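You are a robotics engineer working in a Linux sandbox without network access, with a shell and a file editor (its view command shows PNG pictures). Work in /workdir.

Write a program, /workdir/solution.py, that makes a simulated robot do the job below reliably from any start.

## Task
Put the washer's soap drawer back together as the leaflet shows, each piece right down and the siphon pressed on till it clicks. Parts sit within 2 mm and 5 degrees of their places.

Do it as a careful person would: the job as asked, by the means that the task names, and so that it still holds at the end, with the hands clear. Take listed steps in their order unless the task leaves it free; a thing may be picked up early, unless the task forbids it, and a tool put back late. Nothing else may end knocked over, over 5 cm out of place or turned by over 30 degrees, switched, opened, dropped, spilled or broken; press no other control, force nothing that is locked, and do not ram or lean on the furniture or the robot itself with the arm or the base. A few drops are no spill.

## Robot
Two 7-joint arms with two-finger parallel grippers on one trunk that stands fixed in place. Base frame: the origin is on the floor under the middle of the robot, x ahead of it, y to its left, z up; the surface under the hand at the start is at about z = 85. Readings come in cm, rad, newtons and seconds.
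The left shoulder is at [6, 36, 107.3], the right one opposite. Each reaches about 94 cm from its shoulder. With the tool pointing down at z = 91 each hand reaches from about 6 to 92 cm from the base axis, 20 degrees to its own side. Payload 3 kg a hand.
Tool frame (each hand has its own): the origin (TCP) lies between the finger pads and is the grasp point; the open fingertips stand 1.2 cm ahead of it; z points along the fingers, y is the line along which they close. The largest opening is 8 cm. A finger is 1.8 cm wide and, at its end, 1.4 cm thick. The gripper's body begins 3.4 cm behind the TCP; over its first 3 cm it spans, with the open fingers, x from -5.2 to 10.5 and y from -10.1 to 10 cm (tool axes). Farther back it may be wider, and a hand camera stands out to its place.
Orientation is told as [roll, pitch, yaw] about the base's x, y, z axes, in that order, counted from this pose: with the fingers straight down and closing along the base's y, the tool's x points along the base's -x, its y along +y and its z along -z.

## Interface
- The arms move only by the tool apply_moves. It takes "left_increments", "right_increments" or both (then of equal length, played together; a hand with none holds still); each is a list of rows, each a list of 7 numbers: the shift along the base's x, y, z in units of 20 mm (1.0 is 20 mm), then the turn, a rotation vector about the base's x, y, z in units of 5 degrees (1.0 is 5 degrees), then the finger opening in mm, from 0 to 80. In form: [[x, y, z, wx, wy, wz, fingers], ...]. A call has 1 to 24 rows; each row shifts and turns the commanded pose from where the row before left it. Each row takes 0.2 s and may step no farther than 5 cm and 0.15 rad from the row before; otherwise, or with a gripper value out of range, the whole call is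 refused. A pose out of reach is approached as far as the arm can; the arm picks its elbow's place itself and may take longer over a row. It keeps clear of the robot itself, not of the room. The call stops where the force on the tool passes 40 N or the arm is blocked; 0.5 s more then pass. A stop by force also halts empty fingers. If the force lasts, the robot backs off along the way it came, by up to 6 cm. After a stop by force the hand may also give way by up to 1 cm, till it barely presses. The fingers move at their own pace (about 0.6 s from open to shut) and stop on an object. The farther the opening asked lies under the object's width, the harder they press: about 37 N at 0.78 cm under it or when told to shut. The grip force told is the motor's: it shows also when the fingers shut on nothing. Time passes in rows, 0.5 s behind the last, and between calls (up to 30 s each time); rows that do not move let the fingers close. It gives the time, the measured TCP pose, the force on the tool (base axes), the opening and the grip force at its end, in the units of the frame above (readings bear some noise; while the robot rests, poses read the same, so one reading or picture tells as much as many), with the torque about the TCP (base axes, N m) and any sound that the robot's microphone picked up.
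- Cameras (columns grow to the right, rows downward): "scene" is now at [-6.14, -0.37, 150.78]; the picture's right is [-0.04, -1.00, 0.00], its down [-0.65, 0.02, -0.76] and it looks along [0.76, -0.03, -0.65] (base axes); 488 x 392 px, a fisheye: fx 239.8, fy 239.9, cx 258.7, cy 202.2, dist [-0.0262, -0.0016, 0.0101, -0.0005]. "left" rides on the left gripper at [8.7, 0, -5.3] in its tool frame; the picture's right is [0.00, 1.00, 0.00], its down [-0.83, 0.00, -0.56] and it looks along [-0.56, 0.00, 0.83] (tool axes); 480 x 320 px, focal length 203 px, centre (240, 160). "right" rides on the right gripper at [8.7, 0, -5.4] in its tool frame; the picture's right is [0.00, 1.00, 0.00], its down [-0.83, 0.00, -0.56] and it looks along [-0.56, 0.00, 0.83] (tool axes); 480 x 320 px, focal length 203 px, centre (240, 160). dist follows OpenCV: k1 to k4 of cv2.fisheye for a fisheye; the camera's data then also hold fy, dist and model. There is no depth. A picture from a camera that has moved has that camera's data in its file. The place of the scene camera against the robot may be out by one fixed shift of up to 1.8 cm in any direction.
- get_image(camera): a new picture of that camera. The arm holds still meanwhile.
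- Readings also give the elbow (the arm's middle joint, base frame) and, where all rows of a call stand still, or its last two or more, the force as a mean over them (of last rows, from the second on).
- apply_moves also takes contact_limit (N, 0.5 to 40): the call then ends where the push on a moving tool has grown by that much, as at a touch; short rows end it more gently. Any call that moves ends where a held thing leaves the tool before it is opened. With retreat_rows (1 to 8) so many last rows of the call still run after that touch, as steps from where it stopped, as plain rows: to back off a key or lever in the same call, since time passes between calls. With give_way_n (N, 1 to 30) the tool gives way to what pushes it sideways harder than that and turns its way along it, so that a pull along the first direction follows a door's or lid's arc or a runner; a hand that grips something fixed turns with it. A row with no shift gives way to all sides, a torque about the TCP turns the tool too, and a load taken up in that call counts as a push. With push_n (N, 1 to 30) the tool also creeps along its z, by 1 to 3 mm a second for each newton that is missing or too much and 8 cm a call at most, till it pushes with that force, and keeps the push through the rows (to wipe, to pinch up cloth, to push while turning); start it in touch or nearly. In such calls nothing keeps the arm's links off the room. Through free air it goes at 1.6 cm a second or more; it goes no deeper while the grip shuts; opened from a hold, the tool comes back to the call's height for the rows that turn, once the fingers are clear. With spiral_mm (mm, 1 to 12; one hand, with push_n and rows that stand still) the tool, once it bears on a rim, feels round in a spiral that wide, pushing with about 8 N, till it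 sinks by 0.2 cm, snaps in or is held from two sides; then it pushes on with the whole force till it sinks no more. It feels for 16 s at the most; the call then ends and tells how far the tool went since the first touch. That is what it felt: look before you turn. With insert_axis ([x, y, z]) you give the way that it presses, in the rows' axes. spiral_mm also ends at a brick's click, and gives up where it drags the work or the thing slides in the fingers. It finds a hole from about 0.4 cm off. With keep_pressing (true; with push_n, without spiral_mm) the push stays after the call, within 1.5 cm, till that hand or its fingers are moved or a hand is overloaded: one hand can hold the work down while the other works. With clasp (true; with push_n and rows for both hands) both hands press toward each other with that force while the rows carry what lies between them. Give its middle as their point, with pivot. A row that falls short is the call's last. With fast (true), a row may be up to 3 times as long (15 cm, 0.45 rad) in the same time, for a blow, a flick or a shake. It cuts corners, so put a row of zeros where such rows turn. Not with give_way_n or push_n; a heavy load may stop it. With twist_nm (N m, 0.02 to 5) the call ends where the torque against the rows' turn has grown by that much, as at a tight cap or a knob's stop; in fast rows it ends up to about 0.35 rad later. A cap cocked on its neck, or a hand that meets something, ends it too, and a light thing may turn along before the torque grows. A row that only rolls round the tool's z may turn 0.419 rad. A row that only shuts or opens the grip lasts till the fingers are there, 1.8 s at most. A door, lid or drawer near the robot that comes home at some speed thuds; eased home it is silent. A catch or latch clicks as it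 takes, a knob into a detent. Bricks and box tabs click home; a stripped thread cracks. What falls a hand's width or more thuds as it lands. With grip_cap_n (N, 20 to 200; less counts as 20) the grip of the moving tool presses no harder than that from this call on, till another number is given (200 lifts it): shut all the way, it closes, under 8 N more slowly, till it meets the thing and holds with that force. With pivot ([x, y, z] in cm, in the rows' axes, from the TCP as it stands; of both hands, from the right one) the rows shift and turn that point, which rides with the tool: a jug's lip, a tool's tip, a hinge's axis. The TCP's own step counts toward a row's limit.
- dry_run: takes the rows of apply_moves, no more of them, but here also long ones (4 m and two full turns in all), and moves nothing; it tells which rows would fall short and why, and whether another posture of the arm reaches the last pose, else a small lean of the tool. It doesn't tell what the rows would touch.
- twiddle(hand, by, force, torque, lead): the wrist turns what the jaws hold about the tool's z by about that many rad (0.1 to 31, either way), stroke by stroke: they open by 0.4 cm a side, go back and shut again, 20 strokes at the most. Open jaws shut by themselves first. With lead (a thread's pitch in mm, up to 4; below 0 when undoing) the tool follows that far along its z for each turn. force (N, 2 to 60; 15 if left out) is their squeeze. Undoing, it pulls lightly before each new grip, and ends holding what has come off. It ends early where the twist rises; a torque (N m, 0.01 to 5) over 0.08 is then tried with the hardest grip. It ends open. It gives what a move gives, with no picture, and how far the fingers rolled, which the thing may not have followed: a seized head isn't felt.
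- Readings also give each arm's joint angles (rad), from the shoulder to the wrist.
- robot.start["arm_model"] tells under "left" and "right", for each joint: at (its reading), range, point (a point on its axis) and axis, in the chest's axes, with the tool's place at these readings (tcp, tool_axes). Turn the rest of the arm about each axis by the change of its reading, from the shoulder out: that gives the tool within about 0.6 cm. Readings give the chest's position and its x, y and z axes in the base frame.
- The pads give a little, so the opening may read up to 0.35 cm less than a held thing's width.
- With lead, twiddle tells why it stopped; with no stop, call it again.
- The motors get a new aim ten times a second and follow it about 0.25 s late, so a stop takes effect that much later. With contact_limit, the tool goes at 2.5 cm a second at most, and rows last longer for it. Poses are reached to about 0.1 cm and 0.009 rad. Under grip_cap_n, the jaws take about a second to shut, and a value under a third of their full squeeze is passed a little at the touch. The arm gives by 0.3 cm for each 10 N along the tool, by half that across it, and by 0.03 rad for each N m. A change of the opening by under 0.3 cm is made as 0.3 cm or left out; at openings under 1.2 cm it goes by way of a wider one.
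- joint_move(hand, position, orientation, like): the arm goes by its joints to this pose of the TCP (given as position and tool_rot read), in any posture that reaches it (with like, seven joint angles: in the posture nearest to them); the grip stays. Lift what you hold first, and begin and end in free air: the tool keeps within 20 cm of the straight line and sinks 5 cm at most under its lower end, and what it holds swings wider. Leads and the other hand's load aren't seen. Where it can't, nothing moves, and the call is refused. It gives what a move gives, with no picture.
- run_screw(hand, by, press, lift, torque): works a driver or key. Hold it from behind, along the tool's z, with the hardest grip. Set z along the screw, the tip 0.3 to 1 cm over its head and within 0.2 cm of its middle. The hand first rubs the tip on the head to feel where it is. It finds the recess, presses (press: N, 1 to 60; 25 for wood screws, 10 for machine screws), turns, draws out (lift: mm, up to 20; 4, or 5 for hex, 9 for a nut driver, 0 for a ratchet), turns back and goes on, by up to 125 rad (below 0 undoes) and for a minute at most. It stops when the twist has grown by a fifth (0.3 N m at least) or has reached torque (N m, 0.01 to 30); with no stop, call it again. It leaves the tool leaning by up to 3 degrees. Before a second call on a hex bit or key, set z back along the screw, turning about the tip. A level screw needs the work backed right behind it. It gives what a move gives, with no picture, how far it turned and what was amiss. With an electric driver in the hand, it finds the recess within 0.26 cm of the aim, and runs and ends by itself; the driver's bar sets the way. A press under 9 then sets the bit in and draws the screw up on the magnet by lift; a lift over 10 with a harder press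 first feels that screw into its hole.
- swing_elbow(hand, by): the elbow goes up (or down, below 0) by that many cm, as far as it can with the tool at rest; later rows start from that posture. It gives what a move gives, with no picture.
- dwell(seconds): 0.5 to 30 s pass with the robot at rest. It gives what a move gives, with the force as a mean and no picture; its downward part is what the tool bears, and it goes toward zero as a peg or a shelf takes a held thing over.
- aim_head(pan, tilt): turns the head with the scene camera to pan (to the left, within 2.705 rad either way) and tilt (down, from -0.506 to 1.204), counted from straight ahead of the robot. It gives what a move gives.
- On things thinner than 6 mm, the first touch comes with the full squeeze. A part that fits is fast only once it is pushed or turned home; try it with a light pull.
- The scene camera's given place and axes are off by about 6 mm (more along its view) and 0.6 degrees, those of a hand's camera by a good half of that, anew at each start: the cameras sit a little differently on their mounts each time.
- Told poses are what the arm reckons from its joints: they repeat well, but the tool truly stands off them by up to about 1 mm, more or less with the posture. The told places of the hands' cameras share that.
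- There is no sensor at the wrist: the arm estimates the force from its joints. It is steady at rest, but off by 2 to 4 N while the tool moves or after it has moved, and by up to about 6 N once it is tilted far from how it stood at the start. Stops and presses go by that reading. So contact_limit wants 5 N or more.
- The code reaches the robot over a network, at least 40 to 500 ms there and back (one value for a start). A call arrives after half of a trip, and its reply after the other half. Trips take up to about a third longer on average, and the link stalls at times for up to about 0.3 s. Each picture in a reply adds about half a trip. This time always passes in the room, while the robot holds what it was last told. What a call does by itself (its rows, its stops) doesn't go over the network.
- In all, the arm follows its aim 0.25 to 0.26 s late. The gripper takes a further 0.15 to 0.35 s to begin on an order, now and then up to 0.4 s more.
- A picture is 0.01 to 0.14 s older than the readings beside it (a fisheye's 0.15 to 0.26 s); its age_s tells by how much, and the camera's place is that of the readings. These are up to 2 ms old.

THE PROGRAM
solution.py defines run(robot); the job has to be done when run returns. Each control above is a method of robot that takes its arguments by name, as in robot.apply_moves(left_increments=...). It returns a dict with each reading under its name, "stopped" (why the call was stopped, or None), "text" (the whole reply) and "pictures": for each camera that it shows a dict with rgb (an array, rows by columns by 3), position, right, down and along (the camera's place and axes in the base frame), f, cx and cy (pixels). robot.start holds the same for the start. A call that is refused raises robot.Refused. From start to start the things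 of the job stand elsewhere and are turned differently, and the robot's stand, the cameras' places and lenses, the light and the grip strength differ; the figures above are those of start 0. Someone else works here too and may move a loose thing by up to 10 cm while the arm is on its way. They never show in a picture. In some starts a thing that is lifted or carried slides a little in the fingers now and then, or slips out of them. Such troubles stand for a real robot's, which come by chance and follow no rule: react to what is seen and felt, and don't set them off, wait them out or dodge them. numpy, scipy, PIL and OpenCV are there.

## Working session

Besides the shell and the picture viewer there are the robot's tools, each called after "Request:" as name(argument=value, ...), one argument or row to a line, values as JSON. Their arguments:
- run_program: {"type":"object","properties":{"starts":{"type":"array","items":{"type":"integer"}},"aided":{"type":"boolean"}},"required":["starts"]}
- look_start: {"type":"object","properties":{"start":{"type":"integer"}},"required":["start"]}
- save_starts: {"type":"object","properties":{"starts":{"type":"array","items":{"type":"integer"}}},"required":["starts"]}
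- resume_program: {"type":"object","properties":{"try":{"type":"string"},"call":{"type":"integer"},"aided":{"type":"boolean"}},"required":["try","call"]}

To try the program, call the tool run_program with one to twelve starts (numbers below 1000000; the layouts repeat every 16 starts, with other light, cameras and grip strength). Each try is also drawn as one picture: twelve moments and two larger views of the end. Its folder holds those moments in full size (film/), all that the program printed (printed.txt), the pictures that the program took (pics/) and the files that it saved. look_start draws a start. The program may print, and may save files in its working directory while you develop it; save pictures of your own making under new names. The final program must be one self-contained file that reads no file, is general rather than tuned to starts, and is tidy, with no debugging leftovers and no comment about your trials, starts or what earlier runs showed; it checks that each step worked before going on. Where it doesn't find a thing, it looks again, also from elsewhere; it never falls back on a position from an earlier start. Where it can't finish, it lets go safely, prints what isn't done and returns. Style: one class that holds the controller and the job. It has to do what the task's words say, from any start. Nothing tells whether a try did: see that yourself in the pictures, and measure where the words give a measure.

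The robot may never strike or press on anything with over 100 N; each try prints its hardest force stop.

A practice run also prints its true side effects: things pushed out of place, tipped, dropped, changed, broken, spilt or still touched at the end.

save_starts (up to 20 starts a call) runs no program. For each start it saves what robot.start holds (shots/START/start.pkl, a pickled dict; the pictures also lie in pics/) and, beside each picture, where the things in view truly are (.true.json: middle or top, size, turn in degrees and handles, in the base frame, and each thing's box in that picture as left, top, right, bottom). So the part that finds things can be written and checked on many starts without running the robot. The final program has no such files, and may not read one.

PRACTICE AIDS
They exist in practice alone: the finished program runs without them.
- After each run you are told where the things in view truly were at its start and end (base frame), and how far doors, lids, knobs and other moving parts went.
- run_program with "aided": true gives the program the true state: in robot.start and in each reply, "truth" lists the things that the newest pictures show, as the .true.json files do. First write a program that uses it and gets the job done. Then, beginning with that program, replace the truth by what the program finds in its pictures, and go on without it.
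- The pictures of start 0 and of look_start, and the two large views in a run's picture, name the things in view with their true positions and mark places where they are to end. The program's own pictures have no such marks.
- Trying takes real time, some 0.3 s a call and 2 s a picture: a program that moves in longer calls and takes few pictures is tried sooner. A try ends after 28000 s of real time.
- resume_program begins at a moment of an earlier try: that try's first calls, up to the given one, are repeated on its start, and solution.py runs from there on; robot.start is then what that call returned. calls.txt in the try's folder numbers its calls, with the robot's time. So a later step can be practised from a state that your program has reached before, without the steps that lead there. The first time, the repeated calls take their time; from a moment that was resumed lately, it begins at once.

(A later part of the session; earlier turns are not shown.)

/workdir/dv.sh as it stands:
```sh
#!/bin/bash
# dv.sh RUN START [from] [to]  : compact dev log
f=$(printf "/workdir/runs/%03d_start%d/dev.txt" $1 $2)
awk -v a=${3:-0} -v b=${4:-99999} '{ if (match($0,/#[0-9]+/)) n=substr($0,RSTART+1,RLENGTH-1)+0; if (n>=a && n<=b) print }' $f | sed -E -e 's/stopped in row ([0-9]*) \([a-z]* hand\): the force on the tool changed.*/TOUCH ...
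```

```bash
cd /workdir && cat src/a_geo.py
```

```text
"""Puts a washer's soap drawer back together with two arms and their cameras.

Lengths are in cm and poses are 4 x 4 matrices. Every piece has a model made of convex solids,
with its origin at the middle of its foot and its axes as they lie in the finished drawer. The
models are fitted to the edges in the pictures, and they also keep the hands clear of things.
"""
from collections import Counter
from itertools import chain, islice, product
from types import SimpleNamespace as Record

import cv2
import numpy as np
from scipy.ndimage import gaussian_filter, gaussian_filter1d
from scipy.optimize import differential_evolution
from scipy.spatial import ConvexHull
from scipy.spatial.transform import Rotation


# ---------------------------------------------------------------------------- geometry

X, Y, Z = np.eye(3)


def shift(x=0.0, y=0.0, z=0.0):
    pose = np.eye(4)
    pose[:3, 3] = x, y, z
    return pose


def twist(six):
    """The pose given by a shift and a rotation vector in rad."""
    pose = shift(*six[:3])
    pose[:3, :3] = cv2.Rodrigues(np.array(six[3:], float))[0]
    return pose


def turn(x=0.0, y=0.0, z=0.0):
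    """The pose given by a rotation vector in degrees."""
    return twist(np.radians([0, 0, 0, x, y, z]))


def axes(y, z, origin=(0, 0, 0)):
    """The pose that has these y and z axes."""
    pose = shift(*origin)
    pose[:3, :3] = np.column_stack([np.cross(y, z), y, z])
    return pose


def inverse(pose):
    return np.linalg.inv(pose)


def carry(pose, points):
    return np.asarray(points, float) @ pose[:3, :3].T + pose[:3, 3]


def unit(vectors):
    return vectors / np.maximum(np.linalg.norm(vectors, axis=-1, keepdims=True), 1e-9)


def rotation_vector(pose):
    return Rotation.from_matrix(pose[:3, :3]).as_rotvec()


def heading(vector):
    return np.degrees(np.arctan2(vector[1], vector[0]))


def wrapped(degrees):
    return (degrees + 180) % 360 - 180


def turn_about(point, x=0.0, y=0.0, z=0.0):
    return shift(*point) @ turn(x, y, z) @ shift(*np.negative(point))


def levelled(pose, height):
    """The pose of a thing that stands flat at this height."""
    return shift(*pose[:2, 3], height) @ turn(z=heading(pose[:3, 0]))


def half_turned(pose, middle):
    """The pose turned by 180 degrees about the vertical through a point of its own."""
    return turn_about(carry(pose, middle), z=180) @ pose


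def backed_off(tool, distance):
    """A tool pose raised as nearly straight up as a thing between the fingers allows."""
    return shift(*distance * unit(Z - tool[2, 1] * tool[:3, 1])) @ tool


def ramp(value, low, high):
    return np.clip((value - low) / (high - low), 0, 1)


def spread(start, end, spacing=0.5):
    """Evenly spaced points on a line, and the line's direction at each."""
    start, end = np.array(start, float), np.array(end, float)
    count = max(1, round(np.linalg.norm(end - start) / spacing))
    points = start + (np.arange(count)[:, None] + 0.5) / count * (end - start)
    return points, np.tile(unit(end - start), (count, 1))


def box(xs, ys, zs, bevel=0.0, pose=np.eye(4)):
    """A solid, given by its corners and by the pose that they are counted from."""
    corners = np.array(list(product(xs, ys, zs)), float)
    if bevel:
        inward = bevel * np.sign(corners.mean(0) - corners)
        corners = np.vstack([corners + inward * (1 - np.eye(3)[k]) for k in range(3)])
    return corners, pose


def ring(radius, z, count=24):
    angles = np.arange(count) * 2 * np.pi / count
    return np.column_stack([radius * np.cos(angles), radius * np.sin(angles), np.full(count, z)])


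def rod(radius, low, high, bevel=0.08):
    rings = [ring(radius - bevel, low), ring(radius, low + bevel),
             ring(radius, high - bevel), ring(radius - bevel, high)]
    return np.vstack(rings), np.eye(4)


def boxes_round(solids):
    """The bounding boxes of solids, as their poses and their half sizes."""
    frames = [pose @ shift(*(points.min(0) + points.max(0)) / 2) for points, pose in solids]
    return np.array(frames), np.array([np.ptp(points, axis=0) / 2 for points, _ in solids])


def placed(pose, boxes):
    return pose @ boxes[0], boxes[1]


def joined(groups):
    groups = [(np.zeros((0, 4, 4)), np.zeros((0, 3)))] + list(groups)
    return tuple(np.concatenate(column) for column in zip(*groups))


def clearance(first, second):
    """How far two sets of boxes are apart at least, by separating axes; below 0 they overlap."""
    (frames_a, half_a), (frames_b, half_b) = first, second
    if not len(half_a) or not len(half_b):
        return np.inf
    relative = np.linalg.inv(frames_a)[:, None] @ frames_b[None]
    rot, offset = relative[..., :3, :3], relative[..., :3, 3]
    by_a = abs(offset) - half_a[:, None] - np.einsum("nmij,mj->nmi", abs(rot), half_b)
    by_b = (abs(np.einsum("nmij,nmi->nmj", rot, offset)) - half_b[None]
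            - np.einsum("nmij,ni->nmj", abs(rot), half_a))
    apart = np.maximum(by_a.max(2), by_b.max(2))
    a, b = np.nonzero(apart < 2.0)
    if len(a):
        rot, offset = rot[a, b], offset[a, b]
        lines = np.cross(np.eye(3)[None, :, None], rot.transpose(0, 2, 1)[:, None])
        lines = lines.reshape(-1, 9, 3)
        length = np.linalg.norm(lines, axis=2)
        by_edges = (abs(lines @ offset[..., None]) - abs(lines) @ half_a[a, :, None]
                    - abs(lines @ rot) @ half_b[b, :, None])[..., 0] / np.maximum(length, 1e-6)
        apart[a, b] = np.maximum(apart[a, b], np.where(length > 0.01, by_edges, -np.inf).max(1))
    return apart.min()


def in_the_way(boxes, eye, points, beyond=False):
    """Which rays from the eye meet a box before their point, or also beyond it."""
    rays = (points - eye).astype(np.float32)
    end = np.inf if beyond else 1 - 0.25 / np.linalg.norm(rays, axis=1)
    met = np.zeros(len(points), bool)
    for frame, half in zip(*boxes):
        rot = frame[:3, :3].astype(np.float32)
        start = (eye - frame[:3, 3]) @ rot
        pace = 1 / (rot.T @ rays.T + 1e-12)
        middle, span = -start[:, None] * pace, half[:, None] * abs(pace)
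        enter, leave = (middle - span).max(0), (middle + span).min(0)
        met |= (enter < leave) & (enter < end) & (leave > 0)
    return met


def pierces(hulls, eye, points):
    """Which endless rays from the eye through the points meet one of these convex solids."""
    met = np.zeros(len(points), bool)
    for planes in hulls:
        pace = (points - eye) @ planes[:, :3].T
        at = -(planes[:, :3] @ eye + planes[:, 3]) / np.where(pace == 0, 1e-12, pace)
        enter = np.where(pace < 0, at, 0).max(1)
        met |= enter < np.where(pace >= 0, at, np.inf).min(1)
    return met


# ---------------------------------------------------------------------------- models

# The robot: the side of each arm, and the hand in its tool frame.
SIDES = {"left": 1, "right": -1}
OTHER = {"left": "right", "right": "left"}
DOWN = turn(y=180)
FINGER = boxes_round([box((-0.9, 0.9), (0, 1.45), (-0.5, 1.2)), box((-1, 1), (0.8, 2.05), (-1.4, -0.5)),
                      box((-1.1, 1.1), (1, 2.65), (-3.6, -1.4))])
PALM = boxes_round([box((-2, 2), (-9.4, 9.4), (-4.6, -3.45)), box((-2.3, 2.3), (-10.1, 10.1), (-10.5, -4.4)),
                    box((-1.25, 1.25), (-1.5, 1.5), (-1.25, 1.25), pose=shift(9.2, 0, -6.6) @ turn(y=-34)),
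                    box((2, 8.5), (-1.4, 1.4), (-10, -7)), box((-5.3, -2), (-2, 2), (-8.2, -4.2)),
                    box((-4.6, 4.6), (-4.6, 4.6), (-27, -9.5)), box((4, 9.5), (-4, 4), (-19, -12.5))])
WIDE_OPEN, NEARLY_SHUT = 8.0, 1.3
FINGERTIP = box((-0.9, 0.9), (0, 1.45), (1.2,))[0]


def fingers(gap):
    return joined(placed(turn(z=way) @ shift(y=gap / 2), FINGER) for way in (0, 180))


def hand_boxes(pose, gap):
    return placed(pose, joined([fingers(gap), PALM]))


def model(colour, solids, rests, lines=(), hole=None, bulk=None, grasps=(), **more):
    """A thing's solids and the points on its edges, each with the normals of its two faces.

    rests: the ways it can lie, each a turn and the height of its most telling cross section.
    lines: thin marks on it, each from a point to a point, and 1 if light or -1 if dark.
    hole: the middle, radius and depth of a round hole through a plate.
    bulk: the solids that stand for it when room is reckoned, if not its own.
    """
    hulls, edges = [], []
    for points, _ in solids:
        hull = ConvexHull(points)
        hulls.append(np.unique(hull.equations.round(6), axis=0))
        for face, neighbours in enumerate(hull.neighbors):
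            for other in neighbours[neighbours > face]:
                normals = hull.equations[[face, other], :3]
                if normals[0] @ normals[1] < 0.9999:
                    ends = points[np.intersect1d(hull.simplices[face], hull.simplices[other])]
                    if np.linalg.norm(ends[0] - ends[1]) > 0.19:
                        edges += [(*spot, normals, False) for spot in zip(*spread(*ends))]
    if hole:
        middle, radius, depth = hole
        for way, up in product(ring(1.0, 0.0), (-1, 1)):
            edges.append((middle + radius * way + up * depth / 2 * Z, np.cross(Z, way),
                          np.array([-way, up * Z]), True))
    points, along, normals, inner = map(np.array, zip(*edges))
    marks = [(*spot, sign) for start, end, sign in lines for spot in zip(*spread(start, end, 0.4))]
    boxes, corners = boxes_round(bulk or solids), np.vstack([corners for corners, _ in solids])
    return Record(colour=colour, hulls=hulls, boxes=boxes, rests=rests, corners=corners,
                  middle=(corners.min(0) + corners.max(0)) / 2,
                  points=points, along=along, normals=normals, inner=inner,
                  marks=[np.array(column) for column in zip(*marks)],
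                  grasps=[grasp for grasp in grasps if grasp.width < WIDE_OPEN - 0.5
                          and clearance(placed(grasp.pose, PALM), boxes) > 0.4], **more)


def pinches(tip, closing, approach, width, leans, cost=0.0, final=False, on_ground=False):
    """Grasps whose fingertips reach to tip, leaning about the closing line, both ways round.

    final: the piece can be fitted when held so. on_ground: the fingertips may touch the table."""
    grasps = []
    for lean, way in product(leans, (1, -1)):
        base = axes(way * np.array(closing), approach, tip)
        sin, cos = np.sin(np.radians(lean)), np.cos(np.radians(lean))
        pose = base @ shift(-0.35 * sin, 0, -1.2 * cos - 0.9 * abs(sin)) @ turn(y=lean)
        grasps.append(Record(pose=pose, width=width, final=final, on_ground=on_ground, cost=cost, becomes=None))
    return grasps


def askew(grasps, axis, angles):
    """Grasps for tight places: turned about an axis, so that the jaws swing the piece into line."""
    return [Record(pose=turn_about(carry(grasp.pose, 0.35 * Z), *way * angle * axis) @ grasp.pose,
                   width=grasp.width / np.cos(np.radians(angle)) + 1.8 * np.tan(np.radians(angle)),
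                   final=False, on_ground=grasp.on_ground, cost=grasp.cost + 2 + angle / 10, becomes=grasp)
            for grasp, angle, way in product(grasps, angles, (1, -1))]


LEANS = (0, -10, 10, -20, 20, -30, 30)
WIDE_LEANS = (0, -15, 15, -30, 30, -42, 42)
FEW_LEANS = (0, -25, 25)


def rim_pinches(rim, normal, width):
    """Grasps by the faces of a flat piece, from points of its rim that come with the way out there."""
    grasps = []
    for (edge, out), depth in product(rim, (1.4, 0.8)):
        straight = pinches(edge - depth * out, normal, -out, width, WIDE_LEANS, 3.5 - 1.5 * depth, final=out[2] > 0)
        grasps += straight + askew(straight[:2], np.cross(out, normal), (20, 40))
    return grasps


def plate(colour, width, slot, holder):
    grasps = pinches((0, 0, 4.9), Y, -Z, 0.3, LEANS, final=True)
    for side in (1, -1):
        grasps += pinches((0, 0.1 * side, 1.3), X, side * Y, width, (0,), on_ground=True)
        for z, closing, across in ((2.2, X, width), (3.3, Z, 6.6)):
            for leans, cost in (((0,), 2), ((-18, 18), 4), ((-32, 32), 7)):
                straight = pinches((0, 0.1 * side, z), closing, side * Y, across, leans, cost, on_ground=True)
                grasps += straight + askew(straight, Y, (15, 30))
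    rim = [((0, 0, 6.6), Z)] + [((x, 0, 0), -Z) for x in (-1.3, 1.3)]
    rim += [((side * width / 2, 0, z), side * X) for side, z in product((1, -1), (0.9, 3.5))]
    grasps += rim_pinches(rim, Y, 0.3)
    return model(colour, [box((-width / 2, width / 2), (-0.15, 0.15), (0, 4.45)),
                          box((-1.08, 1.08), (-0.15, 0.15), (4.45, 6.6))],
                 rests=[(turn(x=90), 0.25)], grasps=grasps, seat=shift(*slot, 0.4), entry=4.6,
                 arrivals=[turn(), turn(z=180)], holder=shift(*holder, 0))


def siphon():
    """When it lies, its x axis is taken to point down."""
    grasps = pinches((0, 0, 5.1), Y, -Z, 1.4, WIDE_LEANS[:5], final=True)
    for z, width, cost in ((1.1, 1.8, 0), (2.4, 1.8, 1), (5.7, 1.4, 1)):
        straight = pinches((0.65, 0, z), Y, X, width, WIDE_LEANS, cost)
        straight += pinches((0.3, 0, z), Y, X, width, (0,), cost + 1.5)
        grasps += straight + askew(straight, X, (15, 30, 45))
        for roll in (turn(z=-8), turn(z=8)):
            grasps += pinches(carry(roll, (0.38, 0, z)), roll[:3, 1], roll[:3, 0], width, WIDE_LEANS[:5], cost + 2)
    grasps += pinches((0.2, 0, 3.4), Z, X, 6.8, WIDE_LEANS, cost=1)
    parts = (0.88, 0, 3.4), (0.68, 3.3, 6.8)
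    bulk = [box((-0.95 * radius, 0.95 * radius), (-0.4 * radius, 0.4 * radius), (low, high), pose=turn(z=spin))
            for (radius, low, high), spin in product(parts, (0, 60, 120))]
    return model("blue", [rod(*part) for part in parts], [(turn(y=90), 0.9), (turn(), 3.0)], bulk=bulk,
                 grasps=grasps, seat=shift(3.0, -7.2, 0.6), entry=3.0,
                 arrivals=[turn(z=spin) for spin in range(0, 360, 15)])


def cover():
    """It may arrive with its near edge first, and fall flat when let go."""
    grasps = pinches((0, 2.2, 1.1), X, -Z, 0.8, LEANS, final=True)
    grasps += pinches((0, 2.25, 1.35), Y, -Z, 3.3, LEANS, cost=1.5)
    for y in (-3.2, 3.2):
        grasps += pinches((0, y, 0.15), X, -Z, 5.1, LEANS, cost=2)
        for roll in (turn(y=-22), turn(y=22)):
            grasps += pinches(carry(shift(0, y, 0.45) @ roll, 0.85 * Z), roll[:3, 0], roll[:3, 2], 4.8,
                              WIDE_LEANS[:5], cost=2, on_ground=True)
    rim = [((2.55 * side, y, 0.45), side * X) for side, y in product((1, -1), (-3.3, 0, 3.3))]
    rim += [((x, 4.75 * side, 0.45), side * Y) for side, x in product((1, -1), (-1.5, 1.5))]
    grasps += rim_pinches(rim, Z, 0.75)
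    solids = [box((-2.55, 2.55), (-4.75, 4.75), (0.62, 0.84)), box((-1.9, 1.9), (-3.9, 4.3), (0, 0.62)),
              box((-2.23, 2.23), (-3.8, 4.5), (0.2, 0.62)), box((-1.68, 1.68), (-4.55, 4.75), (0.2, 0.62)),
              box((-0.4, 0.4), (0.6, 3.9), (0.8, 2.47), bevel=0.08)]
    rests = [(turn(), 0.8), (turn(y=180 - 37), 1.5), (turn(y=180 + 37), 1.5), (turn(x=197), 1.5)]
    return model("blue", solids, rests, hole=(np.array([0, -1.96, 0.73]), 0.83, 0.22),
                 grasps=grasps, seat=shift(3.0, -5.25, 4.38), entry=2.4,
                 arrivals=[turn_about((-2.3, 0, 0.62), y=-tilt) for tilt in (0, 4, 7, 10)])


def front():
    grasps = []
    for x in (0, -1.2, 1.2, -2.5, 2.5, -4.5, 4.5):
        straight = pinches((x, 0, 5.6), Y, -Z, 1.6, LEANS, cost=abs(x) / 3, final=True)
        shallow = pinches((x, 0, 6.05), Y, -Z, 1.6, (0,), cost=abs(x) / 3 + 1, final=True)
        grasps += straight + shallow + askew(straight[:2], X, (8,)) + askew(shallow, X, (15, 22))
    for x in (-4.5, -2.0, 2.0, 4.5):
        grasps += pinches((x, 0.6, 3.5), Z, Y, 7.0, FEW_LEANS, cost=abs(x) / 4)
        grasps += pinches((x, -0.9, 3.5), Z, -Y, 7.0, FEW_LEANS, cost=abs(x) / 4)
        grasps += pinches((x, 0, 1.7), Y, Z, 1.6, FEW_LEANS, cost=2)
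    solids = [box((-6.8, 6.8), (-0.8, 0.8), (0, 7), bevel=0.22),
              box((-6.6, -5.6), (-1.5, -0.7), (0, 5)), box((5.6, 6.6), (-1.5, -0.7), (0, 5)),
              box((-6.6, 6.6), (-1.5, -0.7), (4.85, 5.2))]
    return model("white", solids, [(turn(), 6.5), (turn(x=90), 2.0), (turn(x=-90), 1.4)],
                 grasps=grasps, seat=shift(0, 10.85, 0.15), entry=4.85, arrivals=[turn()])


def shell():
    solids = [box((x - 0.1, x + 0.1), (-9.8, 9.8), (0.13, 5)) for x in (-5.37, 0.6, 5.37)]
    solids += [box((-5.4, 5.4), (-9.98, -9.8), (0.13, 5)), box((-6.09, 6.09), (9.8, 9.98), (0.15, 4.93)),
               box((-5.3, 5.3), (-9.8, 9.8), (0.15, 0.38)), box((2.6, 3.4), (-7.6, -6.8), (0.3, 3.5))]
    lines = [((x - 0.65, y, 0.4), (x + 0.65, y, 0.4), -1) for x, y in ((3.0, 4.98), (-2.4, 4.34), (-2.4, 3.65))]
    lines.append(((0.56, -9, 4.97), (0.56, 9, 4.97), 1))
    ribs = [box((x - 0.25, x + 0.25), (y - 0.55, y + 0.55), (0.3, 4.8))
            for x, y in ((-5.05, -3.5), (0.25, -3.5), (0.95, 0), (5.05, 0))]
    return model("white", solids, [(turn(), 4.9)], lines, bulk=solids + ribs)


MODELS = {
    "mat": model("green", [box((-9.3, 9.3), (-27.8, 27.8), (-0.05, 0))], [(turn(), 0.02)]),
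    "shell": shell(),
    "gate": plate("blue", 5.5, slot=(-2.4, -3.5), holder=(-5.2, 15.5)),
    "divider": plate("grey", 4.35, slot=(3.0, 0.0), holder=(3.3, 15.5)),
    "siphon": siphon(),
    "cover": cover(),
    "front": front(),
}
ORDER = ("gate", "divider", "siphon", "cover", "front")

# The workplace, counted from the middle of the kit board's mat.
TABLE_HEIGHT = 85.0
BOARD_HEIGHT = 1.1
PASSING_HEIGHT = 8.5
CARRYING_HEIGHTS = (2.2, 3.6, 7.1)
GROUND = boxes_round([box((-60, 60), (-90, 90), (-9, -BOARD_HEIGHT)),
                      box((-9.5, 9.5), (-28, 28), (-9, 0))])
LEAFLET = boxes_round([box((0, 0.6), (-7, 35), (0, 30.6), pose=shift(10.3, 0, -1.1) @ turn(y=14.8)),
                       box((10.2, 22.5), (-7, 35), (-1.1, -0.7))])
OFF_TABLE = boxes_round([box((-200, -36), (-200, 200), (-2, -BOARD_HEIGHT))])
HOLDERS = boxes_round([box((x - 1.7, x + 1.7), (15.5 + y - 0.35, 15.5 + y + 0.35), (0, 1.4))
                       for x, y in product((-5.2, 3.3), (-0.55, 0.55))])
KEEP_OUT = boxes_round([box((26, 60), (-90, 90), (-2, 60)),      # shelf and machines along the wall
                        box((21.4, 26), (-45, -22), (-2, 16)),    # the cleaner
                        box((19.4, 22), (-45, -22), (-2, 6)),     # its knobs
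                        box((21.4, 26), (-16.5, 90), (5, 36)),    # the press, and all behind the leaflet
                        box((19.8, 26), (-19, -7), (-2, 2.3)),    # the press's foot
                        box((-2, 29), (-2.2, 2.2), (-2.2, 2.2),   # the press's lever
                            pose=shift(13, -16, 36.4) @ turn(y=39)),
                        box((16, 60), (-90, -45), (-2, 23)),      # till
                        box((-9, 4), (-90, -45), (-2, 2)),        # button tray
                        box((-8, -1), (30.7, 43.5), (-2, 3.2)),   # brush
                        box((-10, 60), (48, 90), (-2, 4)),        # soap and scale
                        box((16, 60), (37, 90), (-2, 20))])       # printer

HOVER = 6.5        # how far short of a grasp the hand stops to look
LOOKING_GAP = 4.0  # the least opening with which the fingers leave the view free
FULL_PUSH = 31.0   # newtons
WOUND_SHOULDER = 1.65, 2.5  # rad of the first joint, past which an empty and a laden arm are unwound
GLIMPSED, FOUND, SURE = 0.2, 0.35, 0.6  # shares of a thing's outline that the pictures bear out
HANDOVER_COST, FAILURE_COST, UNFIT = 4.0, 2.0, 100.0
AMISS = 0.5  # how far from its seat a piece has to be seen for the pictures to be sure of it
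NUDGES = ((0, 0), (0, -0.13), (0, 0.13), (-0.15, 0), (0.15, 0), *product((-0.15, 0.15), (-0.13, 0.13)),
          (0, -0.25), (0, 0.25), (-0.28, 0), (0.28, 0))  # tried in turn where a piece catches
MISHAPS_PER_HOLD = MISSES_PER_PLACE = 3
STEPS_PER_PIECE = 48
```

```bash
cd /workdir && ./dv.sh 19 22 668 687 | cut -c1-170; echo; ./dv.sh 19 33 668 702 | cut -c1-170; ./dv.sh 19 33 728 790 | cut -c1-170 | head -40
```

```text
 #671 fit 1x3 0.71 gate y-89.4 t0.1 e [0. 0.07 -0.15] y-90.0 t0
 #671 fit 5x3 0.71 gate y-89.4 t0.3 e [-0.01 0.07 -0.13] y-90.0 t0
 #671 fit 1x3 0.71 gate y-89.4 t0.1 e [0. 0.07 -0.15] y-90.0 t0
 #671 fit 1x3 0.55 divider y-89.6 t0.2 e [0.01 0.02 -0.2] y-90.0 t0
 #671 fit 5x3 0.49 divider y-90.1 t0.6 e [-0.02 0.03 0.11] y-90.0 t0
 #671 fit 1x3 0.55 divider y-89.8 t0.2 e [0.01 0.02 -0.21] y-90.0 t0
 #671 fit 1x3 0.81 cover y-89.8 t0.4 e [0.09 0.1 -0.08] y-90.0 t0
 #671 fit 5x3 0.82 cover y-89.8 t0.6 e [0.09 0.11 -0.08] y-90.0 t0
 #671 fit 1x3 0.81 cover y-89.8 t0.4 e [0.08 0.11 -0.08] y-90.0 t0
#671 t=1417 PICK front left cost 5.4 open 4.1 w 2.452902794787416 [75.92 21.87 93.14 -4.15 -21.98 -99.79] in piece [0. -0.13 7.22] [0. 0.37 -0.93]
 #679 fit 1x1 0.89 front y170.4 t0.2 e [-0.03 0.11 -0.19] y170.0 t0
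 #681 left [75.45, 21.89, 94.56] F[-2.5, 1.1, 1.6] gap 4.07 
 #682 left [76.02, 21.86, 93.13] F[-1.1, 1.4, 1.0] gap 4.07 
#685 t=1448 UNTWIST right [-134.19 33.58 125.88 139.52 -29.51 64.92 10.08]
 now [0.29 -16.9 -4.81 129.77 -1.38 66.98 -3.9] 265, -0.024, 1.169, -0.068] right_elbow: [4.69, -36.69, 139.9] chest position: [-0.01, -0.02, 107.3] c

 #671 fit 1x3 0.74 gate y-89.8 t0.3 e [0.13 0.06 0.04] y-90.0 t0
 #671 fit 5x3 0.74 gate y-89.9 t0.6 e [0.17 0.06 0.03] y-90.0 t0
 #671 fit 1x3 0.73 gate y-89.9 t0.3 e [0.13 0.06 0.04] y-90.0 t0
 #671 fit 1x3 0.44 divider y-89.6 t0.2 e [0.12 0.12 0.02] y90.0 t0
 #671 fit 5x3 0.52 divider y-89.2 t1.7 e [0.08 0.06 0.11] y90.0 t0
 #671 fit 1x3 0.44 divider y-89.5 t0.1 e [0.05 0.12 0.01] y90.0 t0
 #671 fit 1x3 0.85 cover y-89.8 t0.6 e [0.11 0.14 0.11] y-90.0 t0
 #671 fit 5x3 0.85 cover y-89.9 t1.3 e [0.12 0.15 0.12] y-90.0 t0
 #671 fit 1x3 0.85 cover y-89.8 t0.6 e [0.11 0.14 0.11] y-90.0 t0
#671 t=1268 PICK front left cost 0.2 open 3.2 w 1.6 [60.39 28.14 91.95 6.6 -7.72 41.11] in piece [-0.06 0. 6.94] [0.17 0. -0.98]
 #675 fit 1x1 0.88 front y-48.9 t0.4 e [0.21 0.19 -0.] y-49.0 t0
 #678 left [60.45, 28.25, 93.43] F[-1.3, -1.7, -1.6] gap 3.2 
 #679 left [60.45, 28.23, 91.95] F[-1.1, -0.9, -0.7] gap 3.2 
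#682 t=1285 INSERT front left [80.47 15.73 93.21 0.03 -10.06 0.25] 2.8 t0
 #690 fit 1x2 0.81 front y-89.9 t0.2 e [0.16 0. -0.03] y-90.0 t0
 #690 fit 1x2 0.81 front y-89.9 t0.4 e [0.17 0.01 -0.02] y-90.0 t0
 hold [0.07 0.09 -0.02] [0.16 -0.36 0.13] | front y-89.9 t0.4 e [0.17 0.01 0.] y-90.0 t0
 shell y-89.7 t0.0 e [0.2 0.09 0.02] y-90.0 t0 0.77
 #693 left [80.6, 15.64, 97.92] F[-0.9, -0.7, -2.2] gap 1.54 TOUCH r6
 #696 left [80.58, 15.45, 98.03] F[-0.4, -0.1, -0.1] gap 1.54 TOUCH r5
 #699 left [80.58, 15.79, 98.03] F[0.0, -0.9, -1.0] gap 1.54 TOUCH r4
 #702 left [80.46, 15.65, 98.03] F[-1.2, -0.8, -0.5] gap 1.54 TOUCH r5
 #729 left [80.74, 15.63, 97.9] F[0.4, -0.2, -0.9] gap 1.49 TOUCH r7
#730 LOWERED False calls 39 off [0.19 -0. 5.31]
Setback: the front has not gone home.
#731 t=1346 INSERT front left [80.57 15.65 93.22 0.23 -9.62 0.42] 2.8 t0
 #739 fit 1x2 0.18 front y-89.3 t0.1 e [0.48 0.1 0.86] y-89.0 t11
 #739 fit 30x2 0.74 front y-89.0 t10.7 e [0.15 0.05 -0.03] y-89.0 t11
 hold [-0.06 -0.02 1.12] [1.02 10.6 -0.3] | front y-89.1 t10.7 e [0.19 0.04 -0.05] y-89.0 t11
 shell y-87.6 t0.0 e [0.95 0.16 -0.04] y-88.0 t0 0.34
 #742 fit 1x2 0.80 front y-87.5 t0.1 e [0.1 0.02 -0.1] y-87.0 t0
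 #742 fit 1x2 0.80 front y-87.5 t0.4 e [0.11 0.03 -0.11] y-87.0 t0
 #759 fit 3x4 0.73 shell y-87.5 t0.0 e [0.12 0.04 0.02] y-88.0 t0
 #759 fit 2x4 0.84 mat y-90.0 t0.1 e [0.12 -0.09 -0.02] y-90.0 t0
Setback: the drawer's shell was not where it had been.
#759 t=1392 INSERT front left [79.03 15.27 94.25 2.05 -20.18 2.39] 2.8 t0
 #768 fit 1x2 0.88 front y-87.6 t0.3 e [0.17 0.04 -0.09] y-88.0 t1
 #768 fit 1x2 0.89 front y-87.5 t0.1 e [0.17 0.04 -0.11] y-88.0 t1
 hold [-0.01 0.02 0.05] [-0.05 0.16 0.2] | front y-87.7 t0.3 e [0.23 0.05 -0.09] y-88.0 t1
 shell y-87.4 t0.0 e [0.19 0.13 -0.03] y-88.0 t0 0.72
 #771 left [79.06, 15.3, 95.17] F[-0.6, -1.5, -1.8] gap 1.48 
 #772 left [79.12, 15.3, 94.25] F[-0.1, -1.1, -0.4] gap 1.48 TOUCH r11
#772 LOWERED True calls 3 off [0.06 -0.04 0.01]
 #788 fit 1x3 0.74 gate y-87.4 t0.3 e [0.16 0.03 0.02] y-87.0 t0
 #788 fit 5x3 0.75 gate y-87.4 t0.5 e [0.16 0.02 0.03] y-87.0 t0
 #788 fit 1x3 0.74 gate y-87.4 t0.3 e [0.17 0.03 0.02] y-87.0 t0
 #788 fit 1x3 0.45 divider y-87.5 t0.1 e [0.11 0.11 0.03] y92.0 t0
 #788 fit 5x3 0.54 divider y-87.6 t1.9 e [0.06 0.05 0.15] y92.0 t0
 #788 fit 1x3 0.46 divider y-87.4 t0.1 e [0.08 0.11 0.03] y92.0 t0
 #788 fit 1x3 0.85 cover y-87.6 t0.5 e [0.1 0.06 0.14] y-88.0 t0
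 #788 fit 5x3 0.86 cover y-87.6 t0.8 e [0.11 0.06 0.14] y-88.0 t0
 #788 fit 1x3 0.85 cover y-87.6 t0.5 e [0.1 0.06 0.14] y-88.0 t0
 #788 fit 1x3 0.82 front y-87.4 t0.8 e [0.11 0.04 -0.02] y-88.0 t1
 #788 fit 5x3 0.82 front y-87.5 t1.0 e [0.1 0.03 -0.01] y-88.0 t1
 #788 fit 1x3 0.82 front y-87.4 t0.8 e [0.11 0.04 -0.02] y-88.0 t1
The drawer is back together.
cpu 165 calls 790 pictures 115
```

```bash
cd /workdir && ./dv.sh 19 12 460 492 | cut -c1-170; ./dv.sh 19 12 527 556 | cut -c1-170;  ./dv.sh 19 12 594 632 | cut -c1-170 | head -24
```

```text
 #462 fit 1x4 0.88 shell y-90.2 t0.2 e [-0.02 0.04 0.05] y-90.0 t0 age 19
 #462 fit 35x4 0.83 front y-114.2 t0.1 e [-0.11 -0.01 0.06] y-114.0 t0
 #462 fit 10x4 0.83 front y-114.2 t0.1 e [-0.11 -0.01 0.06] y-114.0 t0
#462 t=863 PICK front left cost 0.3 open 3.2 w 1.6 [49.59 30.18 91.99 4.02 9.03 -24.17] in piece [0.06 0. 6.94] [-0.17 0. -0.98]
 #466 fit 1x1 0.91 front y-114.3 t0.3 e [-0.07 -0.03 0.04] y-114.0 t0
 #469 left [49.63, 30.08, 93.49] F[1.0, 0.6, 1.2] gap 3.17 
 #470 left [49.64, 30.06, 91.93] F[1.1, -0.9, 2.1] gap 3.17 
#473 t=889 INSERT front left [65.54 5.65 93.18 -0.04 9.76 0.05] 2.8 t0
 #484 fit 1x2 0.77 front y-89.9 t0.6 e [-0.04 -0.07 0.12] y-90.0 t0
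 #484 fit 1x2 0.77 front y-89.9 t0.6 e [-0.04 -0.07 0.11] y-90.0 t0
 hold [-0.02 -0.04 0.56] [-0.23 -0.25 -0.34] | front y-89.8 t0.5 e [-0.05 -0.05 0.05] y-90.0 t0
 shell y-90.0 t0.0 e [-0.07 -0.04 0.04] y-90.0 t0 0.83
 #487 fit 1x2 0.80 front y-89.9 t0.2 e [-0.07 -0.06 0.03] y-90.0 t1
 hold [-0.07 0.01 0.06] [0.03 -0.08 0.03] | front y-89.9 t0.3 e [-0.08 -0.05 -0.03] y-90.0 t1
 shell y-90.0 t0.1 e [-0.07 -0.03 0.04] y-90.0 t0 0.85
 #490 left [65.55, 5.49, 98.57] F[1.8, 0.0, 1.1] gap 1.51 TOUCH r6
#527 LOWERED False calls 39 off [0.27 0.03 5.46]
Setback: the front has not gone home.
#528 t=953 UNTWIST left [159.68 -53.23 -110.41 81.42 -41.6 85.71 48.82]
 now [-14.9 -26.53 18.11 136.82 8.31 68.7 -1.49] , 2.524, 0.272, 1.063, -0.475] right_elbow: [3.3, -26.88, 138.6] chest position: [-0.0, 0.0, 107.28] 
#534 t=967 INSERT front left [65.55 5.54 93.81 -0.16 10.17 -0.28] 2.8 t0
 #542 fit 1x2 0.80 front y-90.1 t0.3 e [-0.06 0.01 0.13] y-90.0 t1
 #542 fit 1x2 0.80 front y-90.1 t0.4 e [-0.06 0.01 0.13] y-90.0 t1
 hold [0.07 -0.01 -0.11] [0.23 0.27 0.04] | front y-90.1 t0.5 e [-0.07 0.01 0.05] y-90.0 t1
 shell y-90.0 t0.1 e [-0.07 0.05 0.02] y-90.0 t0 0.84
 #545 left [65.49, 5.64, 94.48] F[-0.3, -1.2, 0.9] gap 1.47 
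 #546 left [65.53, 5.64, 94.37] F[-0.4, 0.1, 2.2] gap 1.47 TOUCH r6
 #549 left [65.5, 5.52, 94.59] F[-1.4, 0.5, 0.5] gap 1.47 
 #550 left [65.53, 5.54, 94.38] F[0.0, -1.0, 0.9] gap 1.47 TOUCH r7
 #553 left [65.47, 5.72, 94.5] F[0.5, -0.3, 2.1] gap 1.47 
 #554 left [65.51, 5.71, 94.39] F[0.3, -0.5, 0.6] gap 1.47 TOUCH r8
 #594 left [65.74, 5.58, 94.36] F[0.8, -0.3, 0.1] gap 1.47 TOUCH r7
#595 LOWERED False calls 52 off [0.26 -0.04 1.32]
Setback: the front has not gone home.
#596 t=1047 INSERT front left [65.49 5.64 93.67 0.08 9.91 -0.21] 2.8 t0
 #606 fit 1x2 0.80 front y-90.1 t0.3 e [-0.12 -0.04 0.07] y-90.0 t1
 #606 fit 1x2 0.81 front y-90.0 t0.4 e [-0.11 -0.03 0.05] y-90.0 t1
 hold [-0.11 -0.01 0.61] [-0.18 0.1 0.02] | front y-90.0 t0.4 e [-0.12 -0.03 0.04] y-90.0 t1
 shell y-90.4 t0.0 e [-0.15 0.02 -0.04] y-91.0 t0 0.81
 #609 fit 1x2 0.77 front y-90.1 t0.3 e [-0.09 -0.07 0.02] y-90.0 t1
 hold [-0. -0.02 0.11] [0.12 0.11 0.03] | front y-90.0 t0.4 e [-0.11 -0.06 -0.07] y-90.0 t1
 shell y-90.4 t0.0 e [-0.18 0.04 -0.] y-91.0 t0 0.84
 #612 left [65.61, 5.66, 95.18] F[1.2, -1.6, 1.0] gap 1.47 
 #613 left [65.67, 5.62, 94.37] F[-0.5, -0.5, 0.6] gap 1.47 TOUCH r11
#613 LOWERED True calls 3 off [0.1 -0.05 0.01]
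 #629 fit 1x3 0.80 gate y-90.4 t0.4 e [-0.16 -0. 0.07] y-91.0 t0
 #629 fit 5x3 0.79 gate y-90.5 t0.7 e [-0.17 -0.01 0.08] y-91.0 t0
 #629 fit 1x3 0.81 gate y-90.4 t0.4 e [-0.16 -0.01 0.07] y-91.0 t0
 #629 fit 1x3 0.55 divider y-90.3 t0.4 e [-0.17 -0.04 0.01] y-90.0 t0
 #629 fit 5x3 0.54 divider y-89.8 t0.9 e [-0.16 -0.06 0.01] y-90.0 t0
 #629 fit 1x3 0.56 divider y-90.2 t0.4 e [-0.18 -0.05 0.01] y-90.0 t0
 #629 fit 1x3 0.81 cover y-90.4 t0.3 e [-0.12 0.02 0.17] y-91.0 t0
 #629 fit 5x3 0.81 cover y-90.4 t0.4 e [-0.12 0.02 0.17] y-91.0 t0
 #629 fit 1x3 0.81 cover y-90.4 t0.3 e [-0.12 0.02 0.17] y-91.0 t0
 #629 fit 1x3 0.82 front y-90.4 t0.6 e [-0.12 0.01 0.04] y-91.0 t1
```

```bash
cd /workdir; cat t_ins.py | head -40
```

```text
"""true offset of a piece from the shell at each insertion's entry"""
import sys,glob,re
from rp import *
piece=sys.argv[1]
for d in sorted(glob.glob('runs/*_start*')):
    run=tuple(map(int,re.findall(r'\d+',d)))
    if run[0]<int(sys.argv[2]) or not glob.glob(d+'/snaps.pkl'): continue
    txt=open(d+'/dev.txt').read().split('\n'); log,snaps=data(run)
    for i,l in enumerate(txt):
        m=re.match(r'#(\d+) t=\d+ INSERT %s (\w+)'%piece,l)
        if not m: continue
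        n0,hand=int(m[1]),m[2]
        k=next((k for k in range(n0+1,len(log)) if log[k][0]=='apply_moves' and 'contact_limit' in log[k][1]),None)
        if k is None or k>n0+40: continue
        pn=max(n for n in snaps if n<k)
        if pn<n0: continue
        cam,st,rd,tr=pickle.loads(snaps[pn])
        j=DrawerJob.__new__(DrawerJob); j.state=rd; t0=j.tool(hand)
        j.state=log[k-1][2]; t1=j.tool(hand); j.state=log[k][2]; t2=j.tool(hand); k2=k+1 if log[k+1][0]=='apply_moves' and 'contact_limit' in log[k+1][1] else k; j.state=log[k2][2]; t2=j.tool(hand)
        out=next((x for x in txt[i+1:] if x.startswith(('Setback','#'))),'')
        c=np.r_[tr[piece]['centre'],1]; sh=np.array(tr['shell']['centre'])
        a=(t1@inverse(t0)@c)[:3]-sh; b=(t2@inverse(t0)@c)[:3]-sh
        nxt=min((n for n in snaps if n>k),default=pn); st2=pickle.loads(snaps[nxt])[1]
        print(run,n0,hand[0],'above',a,'stop',b,'yaw',tr[piece]['yaw'],tr['shell']['yaw'],'tilt',tr[piece]['tilt'],'drift',np.degrees(rotation_vector(t2@inverse(t1))).round(1),'FAIL' if 'Setback' in out else '')
```

```bash
cd /workdir && python3 t_ins.py front 15 2>&1 | sed -E 's/ +/ /g; s/\[ /[/g' | cut -c1-140
```

```text
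(15, 17) 324 l above [-0.12 10.51 6.85] stop [-0.07 10.53 1.2 ] yaw -89.0 -90.0 tilt 1 drift [-0.1 0.2 -0.1] 
(15, 18) 291 l above [-0.15 10.47 6.79] stop [-0.17 10.47 1.17] yaw -89.0 -90.0 tilt 1 drift [-0.1 0.3 0.1] 
(15, 19) 309 l above [-0.02 10.59 6.75] stop [0.03 10.55 1.14] yaw -90.0 -90.0 tilt 1 drift [-0.1 0.1 -0. ] 
(15, 21) 316 l above [-0.06 10.54 6.83] stop [-0.08 10.51 1.18] yaw -90.0 -90.0 tilt 1 drift [-0.2 0.2 -0. ] 
(15, 8) 297 l above [-0.1 10.52 6.84] stop [-0.08 10.45 1.16] yaw -90.0 -90.0 tilt 1 drift [0. 0.1 -0. ] 
(16, 10) 586 l above [0. 10.5 6.88] stop [-0.01 10.4 1.18] yaw -90.0 -90.0 tilt 0 drift [0. -0. -0.1] 
(16, 41) 719 l above [-0.07 10.51 6.84] stop [-0.07 10.44 1.15] yaw -89.0 -89.0 tilt 0 drift [-0.2 0.2 0. ] 
(16, 46) 454 l above [-0.09 10.4 6.81] stop [-0.1 10.42 5.96] yaw -90.0 -90.0 tilt 1 drift [-0. 0. -0.] 
(17, 12) 444 l above [2.47 23. -2.45] stop [2.51 22.98 -7.9 ] yaw -117.0 -90.0 tilt 90 drift [-0.1 -0. -0.1] 
(17, 12) 506 r above [-0.13 10.5 6.83] stop [-0.13 10.51 1.23] yaw -90.0 -90.0 tilt 1 drift [-0.1 0.3 0. ] 
(17, 2) 334 l above [-0.22 22.97 -2.4 ] stop [-0.18 22.96 -7.87] yaw -88.0 -90.0 tilt 90 drift [0.5 0. 0. ] FAIL
(17, 2) 422 l above [-14.74 40.68 -3.6 ] stop [-14.76 40.67 -9.05] yaw -90.0 -90.0 tilt 90 drift [0. -0. 0.] FAIL
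(17, 2) 527 r above [-0.02 10.5 6.77] stop [-0.04 10.55 1.16] yaw -90.0 -90.0 tilt 1 drift [-0. 0. 0.] 
(17, 35) 566 l above [-0.01 10.54 6.83] stop [0.09 10.48 5.98] yaw -90.0 -90.0 tilt 1 drift [-0.5 0.1 -0.5] 
(17, 36) 328 l above [-0.13 10.48 6.86] stop [-0.05 10.52 1.14] yaw -90.0 -90.0 tilt 1 drift [-0.2 0.3 -0.1] 
(17, 39) 463 l above [-0.08 10.54 6.74] stop [-0. 10.47 1.16] yaw -90.0 -90.0 tilt 1 drift [-0.1 0.3 -0.1] 
(17, 43) 277 l above [-22.5 42. -1.08] stop [-22.48 41.93 -6.67] yaw -96.0 -90.0 tilt 0 drift [-0.5 0.2 -0. ] 
(17, 43) 311 l above [-0.03 10.43 6.77] stop [0.04 10.5 1.22] yaw -90.0 -90.0 tilt 1 drift [0.1 0.1 0. ] 
(17, 5) 481 l above [-0.09 10.46 6.86] stop [0. 10.42 1.14] yaw -89.0 -90.0 tilt 1 drift [-0.1 -0.2 0.2] 
(19, 12) 473 l above [0.02 10.53 6.87] stop [0.04 10.46 5.99] yaw -90.0 -90.0 tilt 1 drift [0.2 -0.4 -0.1] 
(19, 12) 534 l above [0.01 10.5 6.78] stop [0.02 10.52 1.83] yaw -90.0 -90.0 tilt 1 drift [-0. 0. -0.] 
(19, 12) 596 l above [-0.01 10.6 6.83] stop [0.08 10.55 1.23] yaw -90.0 -91.0 tilt 1 drift [-0.2 -0.3 -0.1] 
(19, 13) 290 l above [-0.09 10.53 6.85] stop [-0.09 10.55 1.2 ] yaw -90.0 -90.0 tilt 1 drift [-0.2 -0.4 0. ] 
(19, 22) 688 l above [-0.09 10.17 6.9 ] stop [-0.16 10.19 5.99] yaw -90.0 -90.0 tilt 8 drift [-0. 0.1 0. ] 
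(19, 22) 743 l above [-0.08 10.38 6.89] stop [-0.04 10.4 5.98] yaw -90.0 -90.0 tilt 3 drift [-0.2 -0.4 0. ] 
(19, 28) 399 l above [-0.19 10.52 6.77] stop [-0.19 10.51 5.94] yaw -90.0 -89.0 tilt 0 drift [0. 0. -0.] 
(19, 33) 682 l above [-0.07 10.54 6.88] stop [0. 10.57 5.87] yaw -90.0 -90.0 tilt 0 drift [-0. 0.1 0. ] 
(19, 33) 731 l above [-0.46 10.59 6.9 ] stop [-0.45 10.53 1.22] yaw -88.0 -88.0 tilt 1 drift [-0.2 0.2 0.4] FAIL
(19, 33) 759 l above [-0.46 10.59 6.9 ] stop [-0.45 10.53 1.22] yaw -88.0 -88.0 tilt 1 drift [-0.2 0.2 0.4] 
(19, 38) 406 l above [0. 10.3 6.88] stop [-0.09 10.27 5.97] yaw -90.0 -90.0 tilt 4 drift [0. -0. -0.] 
(19, 39) 374 l above [-0.16 10.54 6.73] stop [-0.12 10.54 1.12] yaw -90.0 -90.0 tilt 0 drift [-0. 0.1 0. ] 
(19, 45) 306 l above [-0.07 10.61 6.87] stop [0.01 10.61 1.13] yaw -89.0 -90.0 tilt 1 drift [-0.1 -0. -0. ] 
(19, 6) 446 l above [0.1 10.02 7.06] stop [0.1 9.95 6.03] yaw -90.0 -90.0 tilt 11 drift [-0. 0. 0.] FAIL
(19, 6) 602 l above [-0.11 10.47 6.83] stop [-0.1 10.44 1.14] yaw -90.0 -90.0 tilt 0 drift [-0. 0.1 0. ] 
```

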